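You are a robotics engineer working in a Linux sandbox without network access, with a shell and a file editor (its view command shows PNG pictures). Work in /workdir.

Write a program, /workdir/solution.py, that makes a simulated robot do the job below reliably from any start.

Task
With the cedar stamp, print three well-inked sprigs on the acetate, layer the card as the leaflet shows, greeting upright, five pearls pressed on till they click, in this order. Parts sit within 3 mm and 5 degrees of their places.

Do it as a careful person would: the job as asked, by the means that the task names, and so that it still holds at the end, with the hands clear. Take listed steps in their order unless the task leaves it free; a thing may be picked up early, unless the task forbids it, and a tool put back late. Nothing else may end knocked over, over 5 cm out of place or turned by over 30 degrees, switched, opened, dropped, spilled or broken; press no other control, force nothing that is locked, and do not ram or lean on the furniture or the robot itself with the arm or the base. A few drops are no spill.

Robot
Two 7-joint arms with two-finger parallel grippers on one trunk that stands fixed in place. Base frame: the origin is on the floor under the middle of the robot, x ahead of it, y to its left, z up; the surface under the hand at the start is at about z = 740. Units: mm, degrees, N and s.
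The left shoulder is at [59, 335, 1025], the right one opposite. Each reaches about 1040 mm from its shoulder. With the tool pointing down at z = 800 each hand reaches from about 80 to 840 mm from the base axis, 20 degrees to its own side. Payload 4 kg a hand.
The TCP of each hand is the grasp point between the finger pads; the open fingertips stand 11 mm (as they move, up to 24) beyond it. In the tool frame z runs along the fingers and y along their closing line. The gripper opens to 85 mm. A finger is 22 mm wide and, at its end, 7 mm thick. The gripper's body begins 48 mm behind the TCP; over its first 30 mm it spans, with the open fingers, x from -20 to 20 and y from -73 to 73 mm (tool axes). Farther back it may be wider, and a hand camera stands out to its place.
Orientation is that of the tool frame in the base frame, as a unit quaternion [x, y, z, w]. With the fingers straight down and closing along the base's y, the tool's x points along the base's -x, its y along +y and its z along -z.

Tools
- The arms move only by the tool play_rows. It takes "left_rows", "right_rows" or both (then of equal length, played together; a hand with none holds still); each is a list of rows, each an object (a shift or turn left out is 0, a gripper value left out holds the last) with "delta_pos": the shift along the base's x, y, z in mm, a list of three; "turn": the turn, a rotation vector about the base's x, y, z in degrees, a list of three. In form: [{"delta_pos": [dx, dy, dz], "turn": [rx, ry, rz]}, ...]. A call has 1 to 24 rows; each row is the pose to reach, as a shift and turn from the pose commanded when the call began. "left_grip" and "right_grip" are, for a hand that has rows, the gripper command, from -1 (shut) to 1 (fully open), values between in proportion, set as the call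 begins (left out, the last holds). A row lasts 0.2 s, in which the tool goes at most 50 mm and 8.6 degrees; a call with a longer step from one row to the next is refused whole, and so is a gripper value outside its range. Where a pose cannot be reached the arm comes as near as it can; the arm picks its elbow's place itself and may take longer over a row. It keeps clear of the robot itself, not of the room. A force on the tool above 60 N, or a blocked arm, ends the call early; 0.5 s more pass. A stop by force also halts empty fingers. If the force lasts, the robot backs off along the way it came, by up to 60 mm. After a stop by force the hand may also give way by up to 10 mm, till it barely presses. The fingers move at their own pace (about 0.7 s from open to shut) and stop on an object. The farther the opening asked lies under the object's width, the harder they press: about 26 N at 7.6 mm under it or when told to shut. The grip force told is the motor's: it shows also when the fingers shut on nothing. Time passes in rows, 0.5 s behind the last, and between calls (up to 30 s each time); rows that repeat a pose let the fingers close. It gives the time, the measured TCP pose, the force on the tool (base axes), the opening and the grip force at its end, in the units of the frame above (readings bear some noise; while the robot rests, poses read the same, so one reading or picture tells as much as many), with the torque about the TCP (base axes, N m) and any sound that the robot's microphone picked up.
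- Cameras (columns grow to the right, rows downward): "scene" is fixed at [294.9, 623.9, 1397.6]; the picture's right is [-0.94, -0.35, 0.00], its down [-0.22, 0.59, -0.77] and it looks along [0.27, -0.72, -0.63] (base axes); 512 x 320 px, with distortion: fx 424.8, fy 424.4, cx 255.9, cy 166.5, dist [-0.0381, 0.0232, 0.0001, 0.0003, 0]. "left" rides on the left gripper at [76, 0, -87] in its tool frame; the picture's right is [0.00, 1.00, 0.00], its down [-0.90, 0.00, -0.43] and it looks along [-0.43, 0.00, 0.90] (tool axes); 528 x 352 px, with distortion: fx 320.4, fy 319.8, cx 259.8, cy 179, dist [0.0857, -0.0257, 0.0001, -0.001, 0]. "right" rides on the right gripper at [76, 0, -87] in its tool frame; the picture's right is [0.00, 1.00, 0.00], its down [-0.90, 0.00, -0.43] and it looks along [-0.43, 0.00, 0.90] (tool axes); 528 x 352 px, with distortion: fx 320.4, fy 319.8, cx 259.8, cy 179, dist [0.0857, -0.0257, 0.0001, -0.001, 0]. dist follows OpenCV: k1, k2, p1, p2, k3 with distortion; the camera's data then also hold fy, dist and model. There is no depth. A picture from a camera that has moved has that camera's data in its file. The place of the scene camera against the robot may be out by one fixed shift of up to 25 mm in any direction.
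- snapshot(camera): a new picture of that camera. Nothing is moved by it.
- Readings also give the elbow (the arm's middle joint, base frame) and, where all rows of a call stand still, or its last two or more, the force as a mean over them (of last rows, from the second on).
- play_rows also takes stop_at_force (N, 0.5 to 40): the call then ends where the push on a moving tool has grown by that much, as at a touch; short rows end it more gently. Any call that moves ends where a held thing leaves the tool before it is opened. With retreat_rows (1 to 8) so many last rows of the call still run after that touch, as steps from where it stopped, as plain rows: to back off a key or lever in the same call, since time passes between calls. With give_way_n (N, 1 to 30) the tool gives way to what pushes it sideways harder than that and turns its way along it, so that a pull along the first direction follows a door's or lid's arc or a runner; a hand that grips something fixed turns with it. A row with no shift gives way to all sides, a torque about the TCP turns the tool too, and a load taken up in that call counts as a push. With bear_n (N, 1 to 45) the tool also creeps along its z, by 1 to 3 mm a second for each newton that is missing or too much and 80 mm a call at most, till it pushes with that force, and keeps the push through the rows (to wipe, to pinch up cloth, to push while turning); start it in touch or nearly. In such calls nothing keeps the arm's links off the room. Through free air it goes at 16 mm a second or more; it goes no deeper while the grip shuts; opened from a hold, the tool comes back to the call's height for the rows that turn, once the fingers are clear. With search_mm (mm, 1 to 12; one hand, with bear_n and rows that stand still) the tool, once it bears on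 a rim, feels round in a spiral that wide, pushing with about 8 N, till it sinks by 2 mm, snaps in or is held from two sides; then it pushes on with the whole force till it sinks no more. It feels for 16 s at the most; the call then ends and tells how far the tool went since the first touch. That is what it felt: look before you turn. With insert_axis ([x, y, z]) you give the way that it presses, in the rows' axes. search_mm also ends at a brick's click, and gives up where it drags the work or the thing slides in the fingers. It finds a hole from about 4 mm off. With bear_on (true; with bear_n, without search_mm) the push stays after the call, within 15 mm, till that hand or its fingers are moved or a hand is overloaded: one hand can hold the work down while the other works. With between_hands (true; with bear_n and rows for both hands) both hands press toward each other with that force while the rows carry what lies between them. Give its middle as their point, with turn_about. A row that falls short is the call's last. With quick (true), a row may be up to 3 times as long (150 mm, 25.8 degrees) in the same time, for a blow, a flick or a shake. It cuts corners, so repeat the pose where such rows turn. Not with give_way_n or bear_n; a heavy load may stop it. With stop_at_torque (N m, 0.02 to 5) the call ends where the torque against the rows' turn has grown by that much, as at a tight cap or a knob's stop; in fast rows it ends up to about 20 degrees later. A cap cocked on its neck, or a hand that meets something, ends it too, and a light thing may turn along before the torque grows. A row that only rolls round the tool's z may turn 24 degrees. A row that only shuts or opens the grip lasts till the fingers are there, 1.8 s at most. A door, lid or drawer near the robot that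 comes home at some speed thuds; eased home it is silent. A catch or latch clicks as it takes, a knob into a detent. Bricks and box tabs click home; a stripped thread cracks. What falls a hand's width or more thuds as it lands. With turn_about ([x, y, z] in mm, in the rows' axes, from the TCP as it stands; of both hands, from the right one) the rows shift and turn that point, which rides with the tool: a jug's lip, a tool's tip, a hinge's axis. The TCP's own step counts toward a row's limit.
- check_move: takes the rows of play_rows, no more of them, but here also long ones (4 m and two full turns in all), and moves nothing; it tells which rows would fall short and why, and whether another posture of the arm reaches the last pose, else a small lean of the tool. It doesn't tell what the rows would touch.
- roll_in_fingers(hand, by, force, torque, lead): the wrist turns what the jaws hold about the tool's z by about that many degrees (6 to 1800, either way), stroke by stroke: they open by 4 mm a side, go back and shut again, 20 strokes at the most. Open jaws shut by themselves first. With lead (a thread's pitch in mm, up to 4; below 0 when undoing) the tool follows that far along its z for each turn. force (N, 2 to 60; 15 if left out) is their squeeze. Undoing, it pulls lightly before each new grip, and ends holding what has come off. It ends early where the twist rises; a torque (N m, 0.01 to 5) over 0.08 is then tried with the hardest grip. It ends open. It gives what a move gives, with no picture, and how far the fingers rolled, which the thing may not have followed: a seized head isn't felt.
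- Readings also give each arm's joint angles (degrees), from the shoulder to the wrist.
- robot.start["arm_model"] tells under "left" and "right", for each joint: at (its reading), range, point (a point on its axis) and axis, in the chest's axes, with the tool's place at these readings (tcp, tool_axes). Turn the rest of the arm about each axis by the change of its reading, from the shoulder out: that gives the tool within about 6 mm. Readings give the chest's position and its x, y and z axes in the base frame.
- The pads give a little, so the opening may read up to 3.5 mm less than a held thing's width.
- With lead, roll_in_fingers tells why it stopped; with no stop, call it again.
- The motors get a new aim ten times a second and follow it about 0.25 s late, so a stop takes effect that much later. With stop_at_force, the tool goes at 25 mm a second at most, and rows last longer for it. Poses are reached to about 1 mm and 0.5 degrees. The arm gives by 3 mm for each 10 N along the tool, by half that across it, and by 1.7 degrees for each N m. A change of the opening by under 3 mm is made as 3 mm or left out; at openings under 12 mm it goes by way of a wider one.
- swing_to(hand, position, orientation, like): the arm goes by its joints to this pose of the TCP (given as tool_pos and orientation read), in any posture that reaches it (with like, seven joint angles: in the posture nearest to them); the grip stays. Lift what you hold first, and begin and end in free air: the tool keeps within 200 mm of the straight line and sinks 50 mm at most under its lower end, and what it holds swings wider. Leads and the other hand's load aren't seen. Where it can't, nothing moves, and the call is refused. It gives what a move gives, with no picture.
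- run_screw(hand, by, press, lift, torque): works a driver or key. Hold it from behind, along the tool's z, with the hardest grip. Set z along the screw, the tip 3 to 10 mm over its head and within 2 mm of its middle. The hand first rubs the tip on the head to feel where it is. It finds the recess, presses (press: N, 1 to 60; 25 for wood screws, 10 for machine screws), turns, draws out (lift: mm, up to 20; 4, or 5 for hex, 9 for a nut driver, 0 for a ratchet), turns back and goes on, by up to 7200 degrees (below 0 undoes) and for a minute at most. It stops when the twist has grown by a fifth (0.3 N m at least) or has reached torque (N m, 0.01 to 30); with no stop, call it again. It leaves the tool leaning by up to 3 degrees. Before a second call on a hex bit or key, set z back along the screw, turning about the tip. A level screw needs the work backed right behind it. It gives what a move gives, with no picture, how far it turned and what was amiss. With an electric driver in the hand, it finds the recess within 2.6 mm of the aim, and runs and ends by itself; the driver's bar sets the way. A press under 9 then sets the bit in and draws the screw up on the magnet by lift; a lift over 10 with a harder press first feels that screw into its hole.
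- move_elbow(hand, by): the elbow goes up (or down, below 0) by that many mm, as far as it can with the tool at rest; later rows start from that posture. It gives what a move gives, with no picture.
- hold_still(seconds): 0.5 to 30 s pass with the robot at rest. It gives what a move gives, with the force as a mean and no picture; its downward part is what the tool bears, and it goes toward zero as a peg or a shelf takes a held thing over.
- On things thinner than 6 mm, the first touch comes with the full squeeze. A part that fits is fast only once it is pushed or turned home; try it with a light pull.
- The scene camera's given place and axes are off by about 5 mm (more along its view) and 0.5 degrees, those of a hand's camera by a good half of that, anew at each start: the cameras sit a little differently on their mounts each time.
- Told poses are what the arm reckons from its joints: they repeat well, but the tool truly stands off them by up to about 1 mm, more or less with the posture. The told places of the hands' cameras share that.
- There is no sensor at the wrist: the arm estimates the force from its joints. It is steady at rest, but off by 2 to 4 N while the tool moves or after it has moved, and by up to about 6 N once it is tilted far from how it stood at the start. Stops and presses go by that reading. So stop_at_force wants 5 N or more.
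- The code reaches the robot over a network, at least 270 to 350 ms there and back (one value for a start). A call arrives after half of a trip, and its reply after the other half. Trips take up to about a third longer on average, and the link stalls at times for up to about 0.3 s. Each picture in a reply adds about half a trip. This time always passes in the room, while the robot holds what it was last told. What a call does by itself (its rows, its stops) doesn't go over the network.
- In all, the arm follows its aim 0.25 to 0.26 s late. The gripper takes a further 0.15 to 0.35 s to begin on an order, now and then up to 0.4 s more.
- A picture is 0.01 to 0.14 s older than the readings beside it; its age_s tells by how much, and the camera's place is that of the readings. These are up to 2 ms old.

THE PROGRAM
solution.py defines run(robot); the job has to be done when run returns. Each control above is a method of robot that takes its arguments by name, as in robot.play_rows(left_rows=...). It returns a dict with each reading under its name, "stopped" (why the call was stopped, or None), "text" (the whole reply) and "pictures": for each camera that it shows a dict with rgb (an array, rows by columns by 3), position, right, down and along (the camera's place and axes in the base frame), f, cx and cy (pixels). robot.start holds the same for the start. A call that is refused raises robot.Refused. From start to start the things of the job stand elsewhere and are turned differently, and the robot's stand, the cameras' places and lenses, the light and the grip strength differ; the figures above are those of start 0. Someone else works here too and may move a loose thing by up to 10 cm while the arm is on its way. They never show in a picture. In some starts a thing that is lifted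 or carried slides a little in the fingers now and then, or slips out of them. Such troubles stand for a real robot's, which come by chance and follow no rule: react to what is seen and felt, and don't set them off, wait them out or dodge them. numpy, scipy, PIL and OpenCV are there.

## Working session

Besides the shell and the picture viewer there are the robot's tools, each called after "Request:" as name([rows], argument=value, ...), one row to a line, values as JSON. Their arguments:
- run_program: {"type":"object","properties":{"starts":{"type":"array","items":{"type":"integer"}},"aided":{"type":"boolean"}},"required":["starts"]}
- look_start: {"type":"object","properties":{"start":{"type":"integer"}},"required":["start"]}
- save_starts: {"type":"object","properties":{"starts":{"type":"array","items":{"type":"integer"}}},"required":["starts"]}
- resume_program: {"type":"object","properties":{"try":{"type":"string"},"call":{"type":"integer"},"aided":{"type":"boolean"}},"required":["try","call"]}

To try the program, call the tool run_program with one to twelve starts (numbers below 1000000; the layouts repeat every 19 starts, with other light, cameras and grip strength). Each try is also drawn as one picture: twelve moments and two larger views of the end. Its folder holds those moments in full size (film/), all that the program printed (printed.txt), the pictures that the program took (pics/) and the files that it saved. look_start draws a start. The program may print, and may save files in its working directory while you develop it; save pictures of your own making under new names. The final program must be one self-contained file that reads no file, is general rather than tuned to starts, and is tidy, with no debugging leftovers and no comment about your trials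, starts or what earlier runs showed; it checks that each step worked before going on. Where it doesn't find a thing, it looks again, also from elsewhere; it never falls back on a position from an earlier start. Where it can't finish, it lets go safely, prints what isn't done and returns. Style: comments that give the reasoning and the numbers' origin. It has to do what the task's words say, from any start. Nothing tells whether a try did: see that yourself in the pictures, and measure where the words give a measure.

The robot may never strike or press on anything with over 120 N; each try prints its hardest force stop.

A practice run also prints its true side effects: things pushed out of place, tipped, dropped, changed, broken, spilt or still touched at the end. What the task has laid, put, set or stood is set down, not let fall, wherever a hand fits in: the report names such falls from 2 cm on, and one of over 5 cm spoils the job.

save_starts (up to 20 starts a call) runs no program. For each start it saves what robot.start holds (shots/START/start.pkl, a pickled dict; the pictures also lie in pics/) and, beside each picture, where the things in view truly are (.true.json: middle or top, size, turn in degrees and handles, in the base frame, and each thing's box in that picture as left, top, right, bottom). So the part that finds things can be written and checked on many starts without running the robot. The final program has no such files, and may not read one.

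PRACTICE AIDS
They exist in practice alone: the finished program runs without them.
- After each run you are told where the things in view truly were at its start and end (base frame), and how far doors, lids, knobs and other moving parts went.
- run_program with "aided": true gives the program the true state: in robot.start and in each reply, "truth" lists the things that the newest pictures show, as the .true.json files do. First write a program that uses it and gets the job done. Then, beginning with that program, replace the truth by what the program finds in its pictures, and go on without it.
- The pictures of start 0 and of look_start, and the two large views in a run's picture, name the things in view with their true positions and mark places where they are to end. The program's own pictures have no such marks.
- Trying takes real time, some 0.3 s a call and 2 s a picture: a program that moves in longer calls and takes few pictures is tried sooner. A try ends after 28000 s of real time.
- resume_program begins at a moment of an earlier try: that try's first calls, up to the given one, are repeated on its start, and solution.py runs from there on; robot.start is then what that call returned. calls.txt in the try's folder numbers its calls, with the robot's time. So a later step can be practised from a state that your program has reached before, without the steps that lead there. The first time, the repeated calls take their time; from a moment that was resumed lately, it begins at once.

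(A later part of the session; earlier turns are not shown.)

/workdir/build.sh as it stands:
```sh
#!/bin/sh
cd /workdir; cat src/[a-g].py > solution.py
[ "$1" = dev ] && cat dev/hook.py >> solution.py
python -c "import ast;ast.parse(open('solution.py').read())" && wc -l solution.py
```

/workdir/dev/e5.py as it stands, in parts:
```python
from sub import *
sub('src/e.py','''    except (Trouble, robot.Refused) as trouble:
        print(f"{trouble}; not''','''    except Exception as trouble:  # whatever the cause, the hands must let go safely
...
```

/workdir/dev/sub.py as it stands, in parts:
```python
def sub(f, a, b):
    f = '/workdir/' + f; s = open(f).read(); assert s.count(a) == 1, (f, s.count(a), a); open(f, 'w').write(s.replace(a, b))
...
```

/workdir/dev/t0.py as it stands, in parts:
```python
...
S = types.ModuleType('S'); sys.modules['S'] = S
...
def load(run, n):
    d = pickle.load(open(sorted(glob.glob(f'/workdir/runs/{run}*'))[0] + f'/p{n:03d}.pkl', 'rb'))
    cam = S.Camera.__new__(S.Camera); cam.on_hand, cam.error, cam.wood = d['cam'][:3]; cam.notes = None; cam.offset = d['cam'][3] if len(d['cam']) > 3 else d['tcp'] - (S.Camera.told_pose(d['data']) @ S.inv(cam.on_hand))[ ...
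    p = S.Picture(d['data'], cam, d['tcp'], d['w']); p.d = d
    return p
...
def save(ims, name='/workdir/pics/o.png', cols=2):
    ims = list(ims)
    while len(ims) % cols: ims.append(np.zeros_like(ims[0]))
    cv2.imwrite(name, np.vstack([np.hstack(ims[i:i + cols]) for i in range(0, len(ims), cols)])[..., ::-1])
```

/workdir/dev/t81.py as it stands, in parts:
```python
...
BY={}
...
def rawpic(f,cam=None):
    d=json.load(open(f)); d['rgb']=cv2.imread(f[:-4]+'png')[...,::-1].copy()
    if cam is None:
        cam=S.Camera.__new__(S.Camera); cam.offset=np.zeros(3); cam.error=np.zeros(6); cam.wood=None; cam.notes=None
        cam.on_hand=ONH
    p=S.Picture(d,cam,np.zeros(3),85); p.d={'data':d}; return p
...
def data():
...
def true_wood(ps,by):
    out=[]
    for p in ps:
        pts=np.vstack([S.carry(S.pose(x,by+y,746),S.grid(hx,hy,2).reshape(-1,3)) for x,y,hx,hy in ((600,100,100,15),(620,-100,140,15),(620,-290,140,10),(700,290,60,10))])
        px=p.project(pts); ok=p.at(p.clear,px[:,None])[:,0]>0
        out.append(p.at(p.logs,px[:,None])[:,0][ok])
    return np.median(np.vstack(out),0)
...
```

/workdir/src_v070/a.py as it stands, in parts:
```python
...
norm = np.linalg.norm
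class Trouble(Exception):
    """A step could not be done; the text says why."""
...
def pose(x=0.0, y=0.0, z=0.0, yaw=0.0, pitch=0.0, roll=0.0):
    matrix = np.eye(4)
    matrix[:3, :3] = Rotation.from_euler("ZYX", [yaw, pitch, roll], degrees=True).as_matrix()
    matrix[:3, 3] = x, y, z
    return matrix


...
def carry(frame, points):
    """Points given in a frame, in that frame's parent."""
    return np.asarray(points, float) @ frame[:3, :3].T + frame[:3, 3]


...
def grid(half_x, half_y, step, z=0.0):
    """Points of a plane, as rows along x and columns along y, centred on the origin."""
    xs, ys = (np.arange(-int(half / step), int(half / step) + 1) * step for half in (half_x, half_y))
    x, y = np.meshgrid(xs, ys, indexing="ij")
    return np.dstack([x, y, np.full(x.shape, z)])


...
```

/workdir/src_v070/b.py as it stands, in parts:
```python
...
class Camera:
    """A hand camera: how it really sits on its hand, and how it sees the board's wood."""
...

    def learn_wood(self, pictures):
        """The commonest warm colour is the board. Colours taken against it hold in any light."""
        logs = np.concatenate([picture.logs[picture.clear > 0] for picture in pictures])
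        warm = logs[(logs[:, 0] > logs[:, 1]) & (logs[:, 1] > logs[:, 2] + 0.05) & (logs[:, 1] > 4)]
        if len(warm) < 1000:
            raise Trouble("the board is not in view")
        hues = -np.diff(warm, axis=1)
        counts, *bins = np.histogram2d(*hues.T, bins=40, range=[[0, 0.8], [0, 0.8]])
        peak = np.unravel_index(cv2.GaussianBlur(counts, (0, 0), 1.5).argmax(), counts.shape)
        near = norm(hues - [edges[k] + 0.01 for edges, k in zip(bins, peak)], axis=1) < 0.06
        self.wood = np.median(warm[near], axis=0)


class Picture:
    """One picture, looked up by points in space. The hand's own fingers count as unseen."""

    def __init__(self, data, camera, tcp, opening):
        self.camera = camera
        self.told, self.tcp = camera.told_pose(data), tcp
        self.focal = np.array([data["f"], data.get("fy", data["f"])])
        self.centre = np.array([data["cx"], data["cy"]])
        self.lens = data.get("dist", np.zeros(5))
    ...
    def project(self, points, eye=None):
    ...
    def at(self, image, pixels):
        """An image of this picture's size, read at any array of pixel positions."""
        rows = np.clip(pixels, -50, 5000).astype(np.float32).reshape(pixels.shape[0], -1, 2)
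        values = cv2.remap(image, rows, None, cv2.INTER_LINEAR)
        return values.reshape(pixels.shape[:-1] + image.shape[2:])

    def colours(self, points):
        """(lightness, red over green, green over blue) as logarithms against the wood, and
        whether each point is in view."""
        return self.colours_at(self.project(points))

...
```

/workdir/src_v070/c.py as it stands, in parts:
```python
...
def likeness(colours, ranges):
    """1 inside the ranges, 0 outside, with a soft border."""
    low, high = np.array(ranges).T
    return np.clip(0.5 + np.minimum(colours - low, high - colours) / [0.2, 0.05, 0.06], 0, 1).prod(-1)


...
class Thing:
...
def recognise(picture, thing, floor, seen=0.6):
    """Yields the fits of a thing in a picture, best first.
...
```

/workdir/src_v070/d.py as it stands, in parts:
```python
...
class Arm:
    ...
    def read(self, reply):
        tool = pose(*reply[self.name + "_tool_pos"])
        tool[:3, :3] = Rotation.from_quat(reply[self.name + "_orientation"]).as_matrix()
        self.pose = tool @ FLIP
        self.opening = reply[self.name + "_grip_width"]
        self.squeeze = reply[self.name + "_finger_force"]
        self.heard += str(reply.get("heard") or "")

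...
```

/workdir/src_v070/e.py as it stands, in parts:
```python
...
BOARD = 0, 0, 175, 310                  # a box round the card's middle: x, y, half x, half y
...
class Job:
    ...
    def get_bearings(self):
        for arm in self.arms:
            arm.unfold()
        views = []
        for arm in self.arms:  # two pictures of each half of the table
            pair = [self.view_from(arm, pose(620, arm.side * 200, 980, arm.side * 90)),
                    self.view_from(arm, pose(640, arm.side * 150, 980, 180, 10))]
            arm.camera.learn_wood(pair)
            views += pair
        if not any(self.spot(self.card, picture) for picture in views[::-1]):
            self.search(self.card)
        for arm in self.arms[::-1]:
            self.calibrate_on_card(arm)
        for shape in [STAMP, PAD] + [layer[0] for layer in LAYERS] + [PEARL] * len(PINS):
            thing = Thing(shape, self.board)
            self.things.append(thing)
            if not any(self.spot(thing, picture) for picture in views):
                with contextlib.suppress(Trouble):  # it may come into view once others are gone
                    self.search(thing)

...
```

```bash
cd /workdir/dev; cat > e1.py <<'E'
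from sub import *
s=open('/workdir/src/b.py').read()
a=s.index('    def learn_wood(self, pictures):'); b=s.index('class Picture:')
new='''    def learn_wood(self, pictures, area):
        """The commonest hue over the work area's points is the board's, whatever the camera's
        colour cast. Colours taken against it hold in any light."""
        pixels = [picture.project(area) for picture in pictures]
        logs = np.concatenate([p.at(p.logs, at)[p.at(p.clear, at) > 0] for p, at in zip(pictures, pixels)])
        counts, *bins = np.histogram2d(*-np.diff(logs).T, bins=70, range=[[-0.5, 0.9]] * 2)
        peak = np.unravel_index(cv2.GaussianBlur(counts, (0, 0), 1.5).argmax(), counts.shape)
        logs = np.concatenate([picture.logs[picture.clear > 0] for picture in pictures])
        near = norm(-np.diff(logs) - [edges[k] + 0.01 for edges, k in zip(bins, peak)], axis=1) < 0.06
        wood = logs[near & (logs[:, 1] > 4)]  # the hue of dark pixels is mostly noise
        if len(wood) < 1000:
            raise Trouble("the board is not in view")
        self.wood = np.median(wood, axis=0)


'''
open('/workdir/src/b.py','w').write(s[:a]+new+s[b:])
sub('src/e.py','arm.camera.learn_wood(pair)','arm.camera.learn_wood(pair, carry(self.board, grid(*BOARD[2:], 3)))')
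E
python e1.py
cat > t82.py <<'E'
from t81 import *
import types
O = types.ModuleType('O'); sys.modules['O'] = O
exec(compile(''.join(open(f).read() for f in sorted(glob.glob('/workdir/src_v070/[a-g].py'))), 'O', 'exec'), O.__dict__)
D=data(); rows=[]
area=S.carry(S.pose(620,0,746),S.grid(175,310,3))
for s,(r,L,R) in sorted(D.items()):
    for side,F in (('l',L),('r',R)):
        a=rawpic(F[0]); b=rawpic(F[1],a.camera)
        w=true_wood([a,b],BY[s%19]); O.Camera.learn_wood(a.camera,[a,b]); o=a.camera.wood; a.camera.learn_wood([a,b],area); e=a.camera.wood
        rows.append([s,side=='r',*(-np.diff(e-w)),(e-w).mean(),*(-np.diff(e-o)),(e-o).mean()])
rows=np.array(rows); np.set_printoptions(precision=3)
print(np.percentile(rows[:,2:],[0,2,10,50,90,98,100],axis=0))
print(rows[np.argsort(-abs(rows[:,7]))[:8]]);print(rows[np.argsort(-abs(rows[:,4]))[:8]])
E
python t82.py; nproc
```

```text
[[-0.01  -0.023 -0.172 -0.05  -0.039 -0.019]
 [-0.006 -0.015 -0.138 -0.001 -0.001 -0.011]
 [-0.003 -0.008 -0.119  0.     0.     0.   ]
 [ 0.001 -0.001 -0.073 -0.    -0.     0.   ]
 [ 0.009  0.007 -0.006 -0.     0.     0.   ]
 [ 0.015  0.011  0.003  0.004  0.009  0.017]
 [ 0.023  0.023  0.013  0.006  0.011  0.225]]
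[[157.      1.     -0.004   0.003  -0.121  -0.05   -0.039   0.225]
 [ 94.      1.      0.001   0.009  -0.136   0.005   0.01    0.048]
 [144.      1.     -0.004   0.     -0.095  -0.001   0.006   0.02 ]
 [109.      1.      0.005   0.011  -0.102   0.005   0.008   0.02 ]
 [ 52.      0.      0.005  -0.002  -0.076  -0.005  -0.008   0.02 ]
 [ 27.      0.      0.01   -0.001  -0.038  -0.006  -0.005   0.019]
 [108.      0.      0.006  -0.008  -0.043   0.006   0.009  -0.019]
 [ 46.      1.      0.011   0.007  -0.096   0.004   0.01   -0.017]]
[[ 88.      1.      0.006  -0.007  -0.172  -0.     -0.      0.   ]
 [126.      1.      0.003   0.008  -0.152  -0.     -0.      0.   ]
 [107.      1.      0.018   0.023  -0.149  -0.     -0.      0.   ]
 [151.      1.      0.011   0.001  -0.144  -0.     -0.      0.   ]
 [135.      1.      0.006  -0.003  -0.143  -0.     -0.      0.   ]
 [119.      1.      0.003  -0.     -0.14   -0.     -0.      0.   ]
 [ 31.      1.      0.007   0.001  -0.137  -0.     -0.      0.   ]
 [ 94.      1.      0.001   0.009  -0.136   0.005   0.01    0.048]]
2
```

```bash
cd /workdir/dev; cat > t83.py <<'E'
from t81 import *
from multiprocessing import Pool
cv2.setNumThreads(1)
D=data(); area=S.carry(S.pose(620,0,746),S.grid(175,310,3))
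def one(s):
    r,L,R=D[s]; out=[]; by=BY[s%19]
    for side,F in (('left',L),('right',R)):
        a=rawpic(F[0]); b=rawpic(F[1],a.camera); a.camera.learn_wood([a,b],area)
        fs=[f for f in sorted(glob.glob(r+f'/pics/*_{side}.json'))[3:9] if abs(json.load(open(f))['position'][2]-938)<9][:4]
        for k,f in enumerate(fs):
            p=rawpic(f,a.camera); th=S.Thing(S.CARD,S.pose(620,by,751))
            fit=next(S.recognise(p,th,lambda q:746),None)
            c,seen=p.colours(S.carry(S.pose(620,by,751),S.grid(50,50,2)))
            out.append([s,side=='right',k,fit.match if fit else 0,S.likeness(c[seen],S.PAPER).mean(),*np.median(c[seen],0)])
    return out
if __name__=='__main__':
    with Pool(2) as P: rows=np.array(sum(P.map(one,sorted(D)),[]))
    np.save('/tmp/rows.npy',rows); np.set_printoptions(precision=3)
    print(len(rows)); print(np.percentile(rows[:,3:],[0,.5,2,10,50,90,98,99.5,100],axis=0))
    print(rows[np.argsort(rows[:,3])[:12]]); print(rows[np.argsort(rows[:,4])[:16]])
E
time OMP_NUM_THREADS=1 python t83.py
```

```text
1136
[[ 0.883  0.829 -0.124 -0.088  0.017]
 [ 0.95   0.906 -0.075 -0.085  0.023]
 [ 0.958  0.934 -0.041 -0.083  0.027]
 [ 0.967  0.956  0.008 -0.08   0.033]
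 [ 0.983  0.976  0.087 -0.072  0.05 ]
 [ 1.     0.991  0.171 -0.066  0.066]
 [ 1.     0.995  0.221 -0.063  0.073]
 [ 1.     0.997  0.245 -0.062  0.077]
 [ 1.     0.999  0.326 -0.061  0.08 ]]
[[ 23.      1.      3.      0.883   0.934   0.033  -0.075   0.025]
 [ 43.      0.      3.      0.892   0.967   0.145  -0.074   0.039]
 [134.      0.      3.      0.933   0.99    0.034  -0.08    0.043]
 [ 57.      0.      2.      0.933   0.989   0.157  -0.073   0.057]
 [ 80.      1.      2.      0.95    0.954   0.057  -0.069   0.038]
 [ 93.      0.      3.      0.95    0.96    0.017  -0.08    0.037]
 [ 87.      1.      0.      0.95    0.963   0.09   -0.068   0.065]
 [ 77.      0.      0.      0.95    0.971   0.051  -0.082   0.041]
 [ 64.      1.      2.      0.95    0.966   0.053  -0.072   0.038]
 [ 56.      0.      3.      0.957   0.988   0.079  -0.07    0.048]
 [ 57.      1.      3.      0.957   0.974   0.105  -0.075   0.027]
 [ 95.      1.      0.      0.958   0.965   0.066  -0.069   0.06 ]]
[[109.      0.      2.      0.983   0.829   0.326  -0.07    0.052]
 [ 65.      1.      3.      0.983   0.853   0.171  -0.081   0.017]
 [  0.      1.      3.      0.981   0.854   0.035  -0.084   0.018]
 [  6.      1.      3.      0.983   0.892   0.053  -0.075   0.025]
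 [104.      1.      3.      0.98    0.901   0.139  -0.08    0.021]
 [ 71.      0.      1.      0.975   0.905   0.272  -0.07    0.046]
 [ 77.      1.      3.      1.      0.906  -0.03   -0.08    0.021]
 [152.      1.      3.      0.991   0.912   0.105  -0.082   0.021]
 [ 61.      1.      3.      0.978   0.913   0.055  -0.078   0.028]
 [ 92.      1.      3.      0.983   0.915   0.098  -0.078   0.025]
 [109.      0.      0.      0.975   0.919   0.282  -0.071   0.031]
 [ 65.      0.      3.      1.      0.92    0.185  -0.074   0.025]
 [ 98.      0.      0.      1.      0.921   0.249  -0.078   0.029]
 [150.      1.      3.      0.982   0.923  -0.016  -0.08    0.028]
 [ 99.      1.      3.      0.978   0.923   0.013  -0.078   0.025]
 [ 95.      1.      3.      0.991   0.924   0.014  -0.08    0.026]]
real	2m9.259s
user	3m37.185s
sys	0m9.862s
```

```bash
cd /workdir; ./build.sh; awk 'length>120' solution.py; python dev/unused.py; cp -r src src_v072; cd dev; cat t69.py; python t69.py 070
```

```text
1764 solution.py
outline {'eye'}
undefined set()
"""Print montage for clean runs: the last picture from right over the window before the layers."""
from t0 import *
import json,re,sys
def pic(f):
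    d=json.load(open(f)); d['rgb']=cv2.imread(f[:-4]+'png')[...,::-1].copy()
    cam=S.Camera.__new__(S.Camera); cam.on_hand=np.eye(4); cam.error=np.zeros(6); cam.offset=np.zeros(3)
    p=S.Picture.__new__(S.Picture); p.camera=cam; p.told=S.Camera.told_pose(d); p.focal=np.array([d['f'],d['fy']]); p.centre=np.array([d['cx'],d['cy']]); p.lens=d['dist']; p.raw=d['rgb']
    return p
ims=[]
for d in sorted(glob.glob('/workdir/runs/'+sys.argv[1]+'_*')):
    fs=sorted(f for f in glob.glob(d+'/pics/*.json') if 'scene' not in f and int(f.split('/')[-1][:3])>60)
    best=None
    for f in fs:
        j=json.load(open(f)); P=np.array(j['position']); A=np.array(j['along'])
        if 910<P[2]<924 and A[2]<-0.89:
            h=np.array([A[0],A[1],0]); h/=np.linalg.norm(h); tcp=P+76*h
            if 430<tcp[0]<650 and tcp[1]>20: best=f,tcp; break
    if not best: print(d,'none'); continue
    f,tcp=best; p=pic(f); g=S.grid(52,52,0.33)[::-1,::-1]
    im=p.at(p.raw,p.project(g+[tcp[0],tcp[1],747])).copy(); print(d[14:],f[-14:],tcp)
    cv2.putText(im,d.split('start')[-1],(4,16),0,0.6,(255,0,0),2); ims.append(im)
save(ims,cols=4)
070_start146 /209_left.json [540.81 159.8  914.6 ]
070_start147 /213_left.json [540.63 259.8  915.6 ]
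070_start148 /247_left.json [540.51 158.3  916.  ]
070_start149 /200_left.json [539.92 158.48 915.9 ]
070_start150 /228_left.json [538.55 109.6  915.7 ]
070_start151 /206_left.json [540.32 260.09 916.4 ]
070_start152 /208_left.json [541.   109.89 915.6 ]
070_start153 /197_left.json [541.  108.3 915.3]
070_start154 /201_left.json [539.99 260.68 915.3 ]
070_start155 /196_left.json [539.89 256.8  915.9 ]
070_start156 /255_left.json [540.24 108.49 915.5 ]
/workdir/runs/070_start157 none
```

View /workdir/pics/o.png

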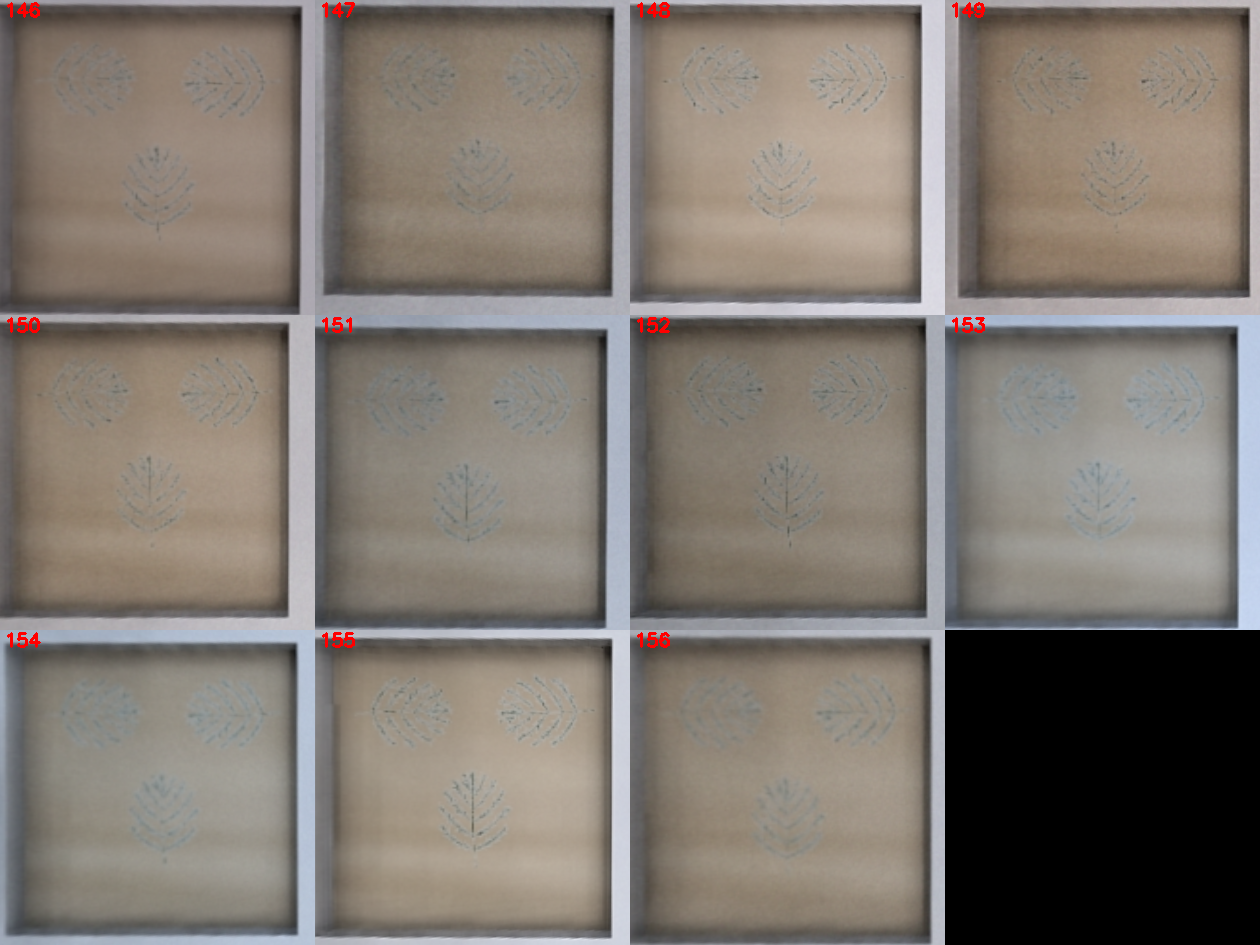

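```bash
cd /workdir; sed -n 330,800p src/e.py
```

```text
            else:  # one picture tells its height worse than the two before the grip did
                fit = fit_outline([picture], replace(shape, half_x=shape.half_x - shape.squash / 2), guess,
                                  [4, 3, 0.3, 2, 3, 3], (4, 2, 1, 1), inv(arm.hold) @ middle)
            if fit.seen > 0.2 and fit.match > 0.6:  # a slide has to be borne out clearly
                fits.append((fit.match - 0.15 * bool(x or z or pitch), fit.frame))
                if fits[-1][0] > 0.7:
                    break
        if fits:
            arm.hold = inv(picture.hand) @ max(fits, key=lambda scored: scored[0])[1]
        return bool(fits)

    # ---- taking and putting down

    def plan(self, thing, choices, makeshift=False):
        """The best arm and grip for a thing. Each choice is a list of poses to take it to."""
        grips, spans, costs = leaning_grips(thing.shape, 5 * round(tilt_of(thing.frame) / 5), makeshift)
        frame = thing.frame if tilt_of(thing.frame) > 4 else levelled(thing.frame)
        hands = frame @ grips
        # A roll must bring the hand nearer to upright, or one tip would stay above the edge.
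        costs = np.where(abs(hands[:, 2, 1]) < abs(grips[:, :2, 1] @ frame[2, :2]) + 0.02, costs, np.inf)
        # The fingers come down 6 mm off its sides, or 2.5 mm where there is no room for that.
        openings, skyline = np.array([spans + 12, spans + 5]), self.skyline(thing)
        crowding = np.array([self.crowding(skyline, hands, opening) + rank for rank, opening in enumerate(openings)])
        best = Plan(np.inf)
        for arm in self.arms:
            taking = costs + crowding.min(0) + np.maximum(arm.strain(hands), arm.strain(shifted(hands, z=HOVER)))
            for goals in choices:
                total = taking + sum(arm.strain(shifted(goal @ grips, z=25)) for goal in goals)
                if thing.shape is PEARL and not thing.toppled:  # with the camera over the card, to read its notes
                    eyes = goals[0] @ grips @ arm.camera.on_hand
                    total = total + norm(eyes[:, :2, 3] - self.card.frame[:2, 3], axis=1) / 60
                k = total.argmin()
                if total[k] < best.cost:
                    best = Plan(total[k], arm, grips[k], spans[k], openings[crowding[:, k].argmin(), k], goals)
        return best

    def skyline(self, thing):
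        """Returns a function that gives the height of all but this thing under points near it."""
        half, middle = 180, thing.frame[:3, 3]
        points = grid(half, half, 1) + middle
        on_board, on_card = carry(inv(self.board), points), carry(inv(self.card.frame), points)
        heights = self.floor(points, self.others(thing))
        for *box, height in FIXTURES:
            heights = np.maximum(heights, self.over_board(height) * in_box(on_board, *box))
        for x, y in PEGS:
            heights[in_box(on_card, x, y, PEG_RADIUS, PEG_RADIUS)] = self.over_board(CARD_THICK + PIN_TOP)
        heights = cv2.dilate(heights, np.ones((4, 4)), anchor=(1, 1))  # 1.5 mm to spare

        def under(places):
            cells = (places - middle + half).astype(int).clip(0, 2 * half)
            return heights[cells[..., 0], cells[..., 1]]

        return under

    def crowding(self, skyline, hands, openings):
        """Costs, by hand pose, for fingers that would come down on something else."""
        fingers = finger_points(hands, openings)
        under, between = skyline(fingers), self.floor((hands @ pose(z=-tip_length(0)))[:, None, :3, 3])
        sunk = (under - fingers[..., 2]) * (under > between + 1)  # close_on keeps them off the floor between them
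        blocked = sunk > 3  # up to that, a tip may stand on a rail and still get a grip
        snagged = sum((norm((fingers - snag)[..., :2], axis=2) < 3).any(1) for snag in self.snags)
        return BLOCKED * (blocked.any(1) + blocked.mean(1)) + sunk.max(1).clip(0, 3) + 3 * snagged

    def push_clear(self, thing, limit):
        """Pushes a hemmed-in thing by one edge, with shut fingers, to where they fit round it.
        Returns False if it has no free way, or if that would cost more than a limit."""
        shape, skyline = thing.shape, self.skyline(thing)
        sole = carry(thing.frame, grid(shape.half_x - 3, shape.half_y - 3, 1.5, -shape.thick))
        aslant = abs(thing.frame[2, 0]) > 0.3  # a band that lies so is pushed by an end, along its lower edge
        if aslant:
            sole = sole[sole[..., 2] < sole[..., 2].mean()]
        support, bottom = skyline(sole).max(), sole[..., 2].min()
        if abs(bottom - support) > 6:  # it leans on something, or hangs on a peg
            return False
        origin = shifted(thing.frame, z=support - bottom) if aslant else levelled(thing.frame, support + shape.thick)
        best, (pushers, costs) = Plan(limit), pushing_poses()
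        for side, length in itertools.product((1, 3) if aslant else range(4), (25, 55, 85)):
            foot = levelled(origin, support) @ pose(yaw=90 * side) @ pose(-(shape.half_x, shape.half_y)[side % 2] - 6)
            steps = [pose(*(step * foot[:3, 0])) for step in range(0, length + 6, 5)]
            thing.frame = goal = steps[-2] @ origin
            highest = max(skyline(carry(step, sole)).max() for step in steps)
            if highest > support or self.floor(goal[:3, 3]) < min(support, self.over_board(0)):
                continue
            pushing = (costs + self.plan(thing, [[goal]], True).cost + length / 40
                       + np.max([self.crowding(skyline, step @ foot @ pushers, 0) for step in steps], 0))
            for arm in self.arms:
                total = pushing + arm.strain(shifted(foot @ pushers, z=HOVER)) + arm.strain(steps[-1] @ foot @ pushers)
                if total.min() < best.cost:
                    start = foot @ pushers[total.argmin()]
                    best = Plan(total.min(), arm, goals=[start, steps[-1] @ start, goal])
        thing.frame = origin
        if best.arm:
            arm, (start, end, thing.frame) = best.arm, best.goals
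            self.take_over(arm)
            arm.travel(shifted(start, z=30), self.over_board(80), 0)
            arm.lower(start, 1.5)
            arm.settle(start, tolerance=1.5)
            arm.lower(end, 3, 12)
            arm.rise(HOVER)
        return bool(best.arm)

    def flatten(self, band, plan):
        """A band that is propped against pegs would rear up in a grip. When its upper edge is
        pressed down instead, its foot slides away and it comes to lie flat."""
        arm, shape, slope = plan.arm, band.shape, band.frame[2, 0]
        along = carry(plan.grip, (0, 0, -tip_length(plan.span)))[1]  # there no peg is in the way
        edge = carry(band.frame, (np.copysign(shape.half_x, slope), along, -shape.thick / 2))
        touch = shifted(arm.pose, *(edge - carry(arm.pose, (0, 0, -tip_length(0)))))
        arm.move(shifted(touch, z=40), opening=0)
        arm.lower(shifted(touch, z=CARD_THICK - shape.width * abs(slope)), 2)
        arm.rise(HOVER)
        band.known = False

    def pick(self, thing, aims):
        """Takes a thing and lifts it a little. Returns the plan that it went by.

        aims() gives lists of choices for the thing as it lies. All but the first are detours,
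        worth taking only to get round a blocked grip or the end of the arm's reach.
        """
        shape = thing.shape
        for attempt in range(12):
            if not thing.known:
                self.search(thing)
            plans = [self.plan(thing, choices, rank > 0) for rank, choices in enumerate(aims())]
            plan = plans[np.argmin([plan.cost + 8 * rank for rank, plan in enumerate(plans)])]
            if not plan.arm:
                raise Trouble(f"the {shape.name} lies out of reach")
            arm, expected = plan.arm, thing.frame
            self.take_over(arm)
            arm.travel(shifted(expected @ plan.grip, z=HOVER), self.over_board(80), plan.opening)
            pictures = [arm.look()]
            if thing.toppled and attempt > 2:  # from some sides it looks upright, so it is not judged anew for ever
                self.look_closer(thing, pictures)
            else:
                thing.known = self.spot(thing, pictures[0], 0.45)
            if not thing.known or (np.array(gap(expected, thing.frame)) > (10, 25 if thing.toppled else 10)).any():
                continue
            if plan.cost > BLOCKED / 2 and shape is not PEARL and self.push_clear(thing, min(plan.cost, BLOCKED)):
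                continue
            if shape.holes and shape is not BLANK and tilt_of(thing.frame) > 35 and attempt < 5:
                self.flatten(thing, plan)
                continue
            free = arm.lower(shifted(thing.frame @ plan.grip, z=min(shape.thick + 12, 20)), 3)
            if free and self.look_closer(thing, pictures + [arm.look()]) and self.close_on(thing, plan):
                arm.rise(12, 4)
                return plan
            if thing.known:
                tips = [(0, side * (plan.opening / 2 + 4), -tip_length(plan.opening)) for side in (-1, 1)]
                self.snags.extend(carry(thing.frame @ plan.grip, tips))
            arm.rise(HOVER)
        raise Trouble(f"the {shape.name} could not be gripped")

    def close_on(self, thing, plan):
        """The last 18 mm down, and the grip. False if the fingers meet something, or miss."""
        shape, arm, target = thing.shape, plan.arm, thing.frame @ plan.grip
        tips = carry(target, corners(9, plan.span / 2, -tip_length(plan.span)))
        target = shifted(target, z=max(0, *(self.floor(tips) + 0.5 - tips[:, 2])))
        if not arm.settle(shifted(target, z=min(shape.thick + 6, 18)), tolerance=0.8):
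            return False
        arm.lower(target, 1.5)
        if arm.pose[2, 3] - target[2, 3] > 2:  # a tip may stand on a rail, but not on the thing
            return False
        if not arm.take(plan.span, LAYER_SQUEEZE / self.strength if shape.holes else 1):
            arm.grip(plan.opening)
            return False
        arm.held, arm.hold = thing, inv(arm.pose) @ thing.frame
        thing.home = thing.frame if thing.home is None else thing.home
        self.strength = self.strength or arm.squeeze
        return True

    def bring(self, arm, frame, clearance):
        """Carries the held thing to a pose, with its underside that far over the board."""
        target = frame @ inv(arm.hold)
        arm.travel(target, target[2, 3] + self.over_board(clearance) + arm.held.shape.thick - frame[2, 3])

    def put_down(self, arm, frame, clearance=OVER_PEGS):
        """Feels for the floor from 14 mm up, as the thing may have slid down in the fingers."""
        thing = arm.held
        self.bring(arm, shifted(frame, z=14), clearance)
        arm.lower(shifted(frame @ inv(arm.hold), z=-9))
        arm.let_go(12)
        arm.rise(HOVER)
        thing.frame = frame

    def give_up(self):
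        """Sets down whatever is held, right where it is, and takes the hands away."""
        for arm in self.arms:
            with contextlib.suppress(Trouble, self.refused):
                if arm.held:
                    arm.lower(shifted(arm.pose, z=-70), 2)
                    arm.let_go()
                    arm.rise(HOVER)
            with contextlib.suppress(self.refused):
                arm.park()

    # ---- printing

    def print_sprigs(self):
        places = [pose(x, y, FILM - WINDOW.thick, yaw) for x, y, yaw in SPRIGS]
        for _ in range(2):
            self.stamp_at([place @ pose(z=STAMP.thick) for place in places])
            picture = self.view_of(self.thing(WINDOW))
            places = [place for place in places if not shows_print(picture, self.thing(WINDOW).frame @ place)]
            if not places:
                return
        raise Trouble("the stamp leaves no print")

    def stamp_at(self, places):
        """Inks the stamp afresh for each place on the window, prints there, and puts it back."""
        stamp, window, pad = self.thing(STAMP), self.thing(WINDOW), self.thing(PAD)

        def aims():
            home = [stamp.frame if stamp.home is None else stamp.home]
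            sprigs = [] if stamp.fallen else [window.frame @ place for place in places]
            return [[home + sprigs], [home + sprigs[:1]]]

        for _ in range(10):
            for thing in (window, pad):
                if not thing.known:
                    self.search(thing)
            try:
                arm = self.pick(stamp, aims).arm
                # After a fall it may sit askew in the fingers, so it is first put back.
                if not stamp.fallen and self.learn_label(arm):
                    while places and self.ink(arm, pad) and self.press_sprig(arm, window, places[0]):
                        places.pop(0)
                self.put_down(arm, stamp.home, OVER_PARTS)
                stamp.fallen = False
                if not places:
                    return
            except Dropped as trouble:
                print(trouble)
        raise Trouble("the stamp could not be brought to print")

    def learn_label(self, arm):
        """Measures the stamp in the hand, and keeps its top's picture to notice any sliding."""
        picture = arm.look()
        fit = drawn_sprig().fit([picture], picture.hand @ arm.hold, [2, 2, 3, 0.7, 0.7, 2])
        if fit.seen < 0.45:
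            return False
        arm.hold = self.first_hold = inv(picture.hand) @ fit.frame
        self.label = Pattern.learn([picture], [fit.frame], 18, 14, 9)
        return True

    def aim_stamp(self, arm, thing, place):
        """Brings the stamp to 6 mm over a pose on a thing, looking there and on the way. Returns
        the hand's pose at contact, or None if the thing is gone or the stamp has slid too far."""
        def contact(height=0):
            return shifted(thing.frame @ place @ inv(arm.hold), z=height)

        for _ in range(4):
            if not np.isfinite(arm.strain(contact())):
                return None
            self.bring(arm, shifted(thing.frame @ place, z=16), OVER_PARTS)
            moved = self.look_past_stamp(arm, thing)
            if moved < 8 and arm.settle(contact(6), tolerance=0.6):
                moved = self.look_past_stamp(arm, thing)
                if moved < 2:
                    return contact()
            if np.isinf(moved):
                return None
        return None

    def look_past_stamp(self, arm, thing):
        """Measures the held stamp and the thing under it. Returns how far that lies from where
        it was taken to be (mm or degrees); infinitely far if either is not as it should be."""
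        expected, picture = thing.frame, arm.look()
        if not self.measure_hold(arm, picture) or max(gap(self.first_hold, arm.hold)) > 3.5:
            return np.inf
        picture.hide(carry(picture.hand @ arm.hold, corners(21, 19, 0, -STAMP.thick)))
        thing.known = self.spot(thing, picture, 0.3)
        return max(gap(expected, thing.frame)) if thing.known else np.inf

    def stamping_force(self):
        """Firm, but short of the 0.6 of their squeeze at which the stamp begins to slide in the fingers."""
        return min(15, 0.53 * self.strength)

    def ink(self, arm, pad):
        """Ink builds up dab by dab, and four fill the die; from 8 N on the force hardly matters."""
        top = FELT + STAMP.thick
        turns = [pose(z=top, yaw=yaw) for yaw in (0, 90, 180, 270)]
        place = min(turns, key=lambda place: arm.strain(pad.frame @ place @ inv(arm.hold))
                    + abs(arm.coordinates(pad.frame @ place @ inv(arm.hold))[5] - arm.coordinates(arm.pose)[5]) / 180)
        contact = self.aim_stamp(arm, pad, place)
        if contact is None:
            return False
        for along in (-9, -3, 3, 9):
            dab = shifted(contact, *(along * pad.frame[:3, 1]))
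            arm.move(shifted(dab, z=5))
            if arm.lower(shifted(dab, z=-9)) or arm.pose[2, 3] - dab[2, 3] > 4:
                pad.known = False
                return False
            arm.bear(self.stamping_force(), 1.6)
            arm.rise(10, 7)
        return True

    def press_sprig(self, arm, window, place):
        """One print: straight down, a steady press of some seconds, and straight up."""
        contact = self.aim_stamp(arm, window, place)
        if contact is None:
            return False
        arm.settle(shifted(contact, z=6), tolerance=0.6)
        if arm.lower(shifted(contact, z=-9)) or arm.pose[2, 3] - contact[2, 3] > 3.5:  # not on the film
            window.known = False
            return False
        arm.bear(self.stamping_force(), 4.8)
        arm.rise(22, 4)
        return True

    # ---- layers

    def lay(self, shape, x, level):
        """Puts a layer on its pegs. Returns its pose on the card, as both show in one picture."""
        thing, place = self.thing(shape), pose(x, 0, level + shape.thick)

        def aims():
            spare, tilt = self.spare_place(thing), tilt_of(thing.frame)
            leans = (0, -tilt, tilt) if tilt > 15 else (0,)  # held by two edges, it is let go aslant
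            ways = [] if spare is None else itertools.product((0, 180), leans)
            return [[[self.card.frame @ place]], [[spare @ pose(yaw=yaw, pitch=lean)] for yaw, lean in ways]]

        for _ in range(8):
            try:
                plan = self.pick(thing, aims)
                arm, goal, origin = plan.arm, plan.goals[0], thing.frame
                if gap(goal, self.card.frame @ place)[0] > 20:
                    self.put_down(arm, goal)
                elif not self.thread(arm, x, level):
                    self.put_down(arm, origin, OVER_PEGS + 30)  # a frame that has tipped hangs that much lower
                else:
                    arm.let_go()
                    if self.is_seated(arm, thing, place):
                        return inv(self.card.frame) @ thing.frame
                    thing.fallen = True
            except Dropped as trouble:
                print(trouble)
            except Lost:
                if not (thing.fallen and shape.marks):
                    raise
                with contextlib.suppress(Dropped):
                    self.turn_over(thing)
        raise Trouble(f"the {shape.name} does not go down on its pegs")

    def turn_over(self, band):
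        """A band that has landed face down is held up between the arms. The other hand takes
        it from the other side, a finger's width further along, and lays it down face up."""
        blank = Thing(BLANK, band.frame, fallen=True)
        giver = self.pick(blank, lambda: [[], [[]]]).arm
        taker = next(arm for arm in self.arms if arm is not giver)
        lean = np.degrees(np.arctan(giver.hold[2, 1] / giver.hold[0, 1]))  # of the band in the fingers
        giver.rise(120, 25)
        giver.travel(MEETING @ pose(yaw=giver.side * 90, pitch=90 + lean), 0)
        face = giver.pose @ giver.hold @ pose(z=-BLANK.thick, pitch=180)
        along = carry(inv(giver.hold), (0, 0, -tip_length(giver.opening)))[1]
        target = MEETING @ pose(yaw=taker.side * 90, pitch=90)
        target[:3, 3] = carry(face, (0, along - np.copysign(36, along), -BLANK.thick / 2))
        # The tips go 10 mm past its middle, which allows for a slant and for both arms' errors.
        target = target @ pose(z=tip_length(BLANK.width) - 10)
        taker.travel(target @ pose(z=60), 0, BLANK.width + 24)
        taker.lower(target, 3)
        if taker.take(giver.opening, LAYER_SQUEEZE / self.strength):
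            taker.held, taker.hold = band, inv(taker.pose) @ face
            holder, idle = taker, giver
        else:
            holder, idle = giver, taker
        idle.held = None
        idle.grip(BLANK.width + 24)
        idle.move(idle.pose @ pose(z=60))
        idle.park()
        gone = self.thing(WINDOW if holder.side > 0 else GOLD_FRAME)  # its place, on that arm's side, is free by now
        hand = levelled(gone.home) @ pose(z=tip_length(BLANK.width) - gone.shape.thick, yaw=holder.side * 90)
        self.put_down(holder, hand @ pose(-holder.hold[0, 3]) @ holder.hold)
        band.frame = (band if holder is taker else blank).frame

    def thread(self, arm, x, level):
        """Lowers the held layer over its pegs. A hole that is more than its play off catches on
        the peg's shoulder; the layer is then lifted, measured again and tried a little aside."""
        shape = arm.held.shape

        def at(z, aside=(0, 0)):
            return self.card.frame @ pose(x + aside[0], aside[1], z + shape.thick)

        def height():
            return (inv(self.card.frame) @ arm.pose @ arm.hold)[2, 3] - shape.thick

        self.bring(arm, at(PIN_TOP + 6), OVER_PEGS)
        for aside in RETRIES:
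            picture = arm.look()
            if not (self.measure_hold(arm, picture) and self.track_card(picture)):
                return False
            to_hand, holes = inv(arm.hold), carry(arm.hold, [(*hole, 0) for hole in shape.holes])
            arm.settle(at(PIN_TOP + 4, aside) @ to_hand, holes, 1)
            if arm.lower(at(SHOULDER + 2.5, aside) @ to_hand):
                arm.settle(at(SHOULDER + 2.5, aside) @ to_hand, holes)
                arm.lower(at(SHOULDER - 4, aside) @ to_hand, 0.8)
                if height() < SHOULDER - 2 and self.hangs_level(arm):
                    arm.lower(shifted(arm.pose, z=level - 2 - height()))
                    if height() < level + 10:  # a fingertip may land first; the pegs guide the rest
                        return True
            arm.rise(PIN_TOP + 6 - height(), 3)
        return False

    def hangs_level(self, arm):
        """A layer that catches at one end tips in the fingers before the arm feels it."""
        self.measure_hold(arm, arm.look())
        return np.ptp(carry(arm.pose @ arm.hold, [(*hole, 0) for hole in arm.held.shape.holes])[:, 2]) < 2.8

    def is_seated(self, arm, thing, place):
        """Looks twice on the way up. The task allows 3 mm; no corner may be off by more than 2.5."""
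        pictures = []
        for _ in range(2):
            arm.rise(HOVER / 2)
            pictures.append(arm.look())
        self.track_card(pictures[-1])
        goal = thing.frame = self.card.frame @ place
        points = corners(thing.shape.half_x, 56, 0)
        return self.look_closer(thing, pictures) and abs(carry(thing.frame, points) - carry(goal, points)).max() < 2.5

    # ---- pearls

    def set_pearls(self, holly):
        """Presses a pearl onto each peg, and one onto the pin of the holly band, whose pose on the card is given."""
        # The pin that is hardest to reach comes first, and gets the handiest pearl.
        places = [pose(*((x, y) if y else holly[:2, 3]), SHOULDER + PEARL_HIGH)
                  for x, y in sorted(PINS, key=lambda pin: (-pin[0], pin[1]))]
        bare, loose, failed = list(places), self.pearls(), []
        while bare and len(failed) < 4:
            place = bare.pop(0)
            choices = any_turn(self.card.frame @ place)
            pearl = min(loose, key=lambda thing: (thing in failed, not thing.known, self.plan(thing, choices).cost))
            try:
                self.set_pearl(pearl, place)
                loose.remove(pearl)
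            except Trouble as trouble:  # it may be knocked over, or hemmed in by others, so it comes again last
                print(trouble)
                self.give_up()
                pearl.fallen = True
                failed.append(pearl)
                bare.append(place)
        # A last look, from high enough to leave the hand well clear of the card.
        picture = self.view_from(self.arms[1], self.board @ pose(z=170, yaw=-90))
        missing = sum(colour_share(picture, PEARL, carry(self.card.frame @ place, grid(4, 4, 1, -PEARL_RADIUS))) < 0.4
                      for place in places)
        if missing:
            raise Trouble(f"{missing} of the pearls are not on")

    def set_pearl(self, pearl, place):
        spare = self.spare_place(pearl)

        def aims():
            if not pearl.toppled:
                return [any_turn(self.card.frame @ place), any_turn(spare)]
            # Let go within 30 degrees of upright, it rights itself. Else it is laid handier first.
            return [any_turn(spare, pose(pitch=-tilt)) for tilt in (15, 30)] + [any_turn(spare, ON_ITS_SIDE)]

        for _ in range(10):
            try:
                plan = self.pick(pearl, aims)
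                arm, goal = plan.arm, plan.goals[0]
                if gap(goal, spare)[0] > 20:
                    origin = pearl.frame
                    if self.press_pearl(arm, place @ pose(yaw=yaw_of(goal) - yaw_of(self.card.frame))):
                        arm.let_go()
                        arm.rise(HOVER)
                        pearl.frame = self.card.frame @ place
                        return
                    goal = origin
                self.put_down(arm, goal)
                pearl.known, pearl.fallen = False, True
            except Dropped as trouble:
                print(trouble)
```

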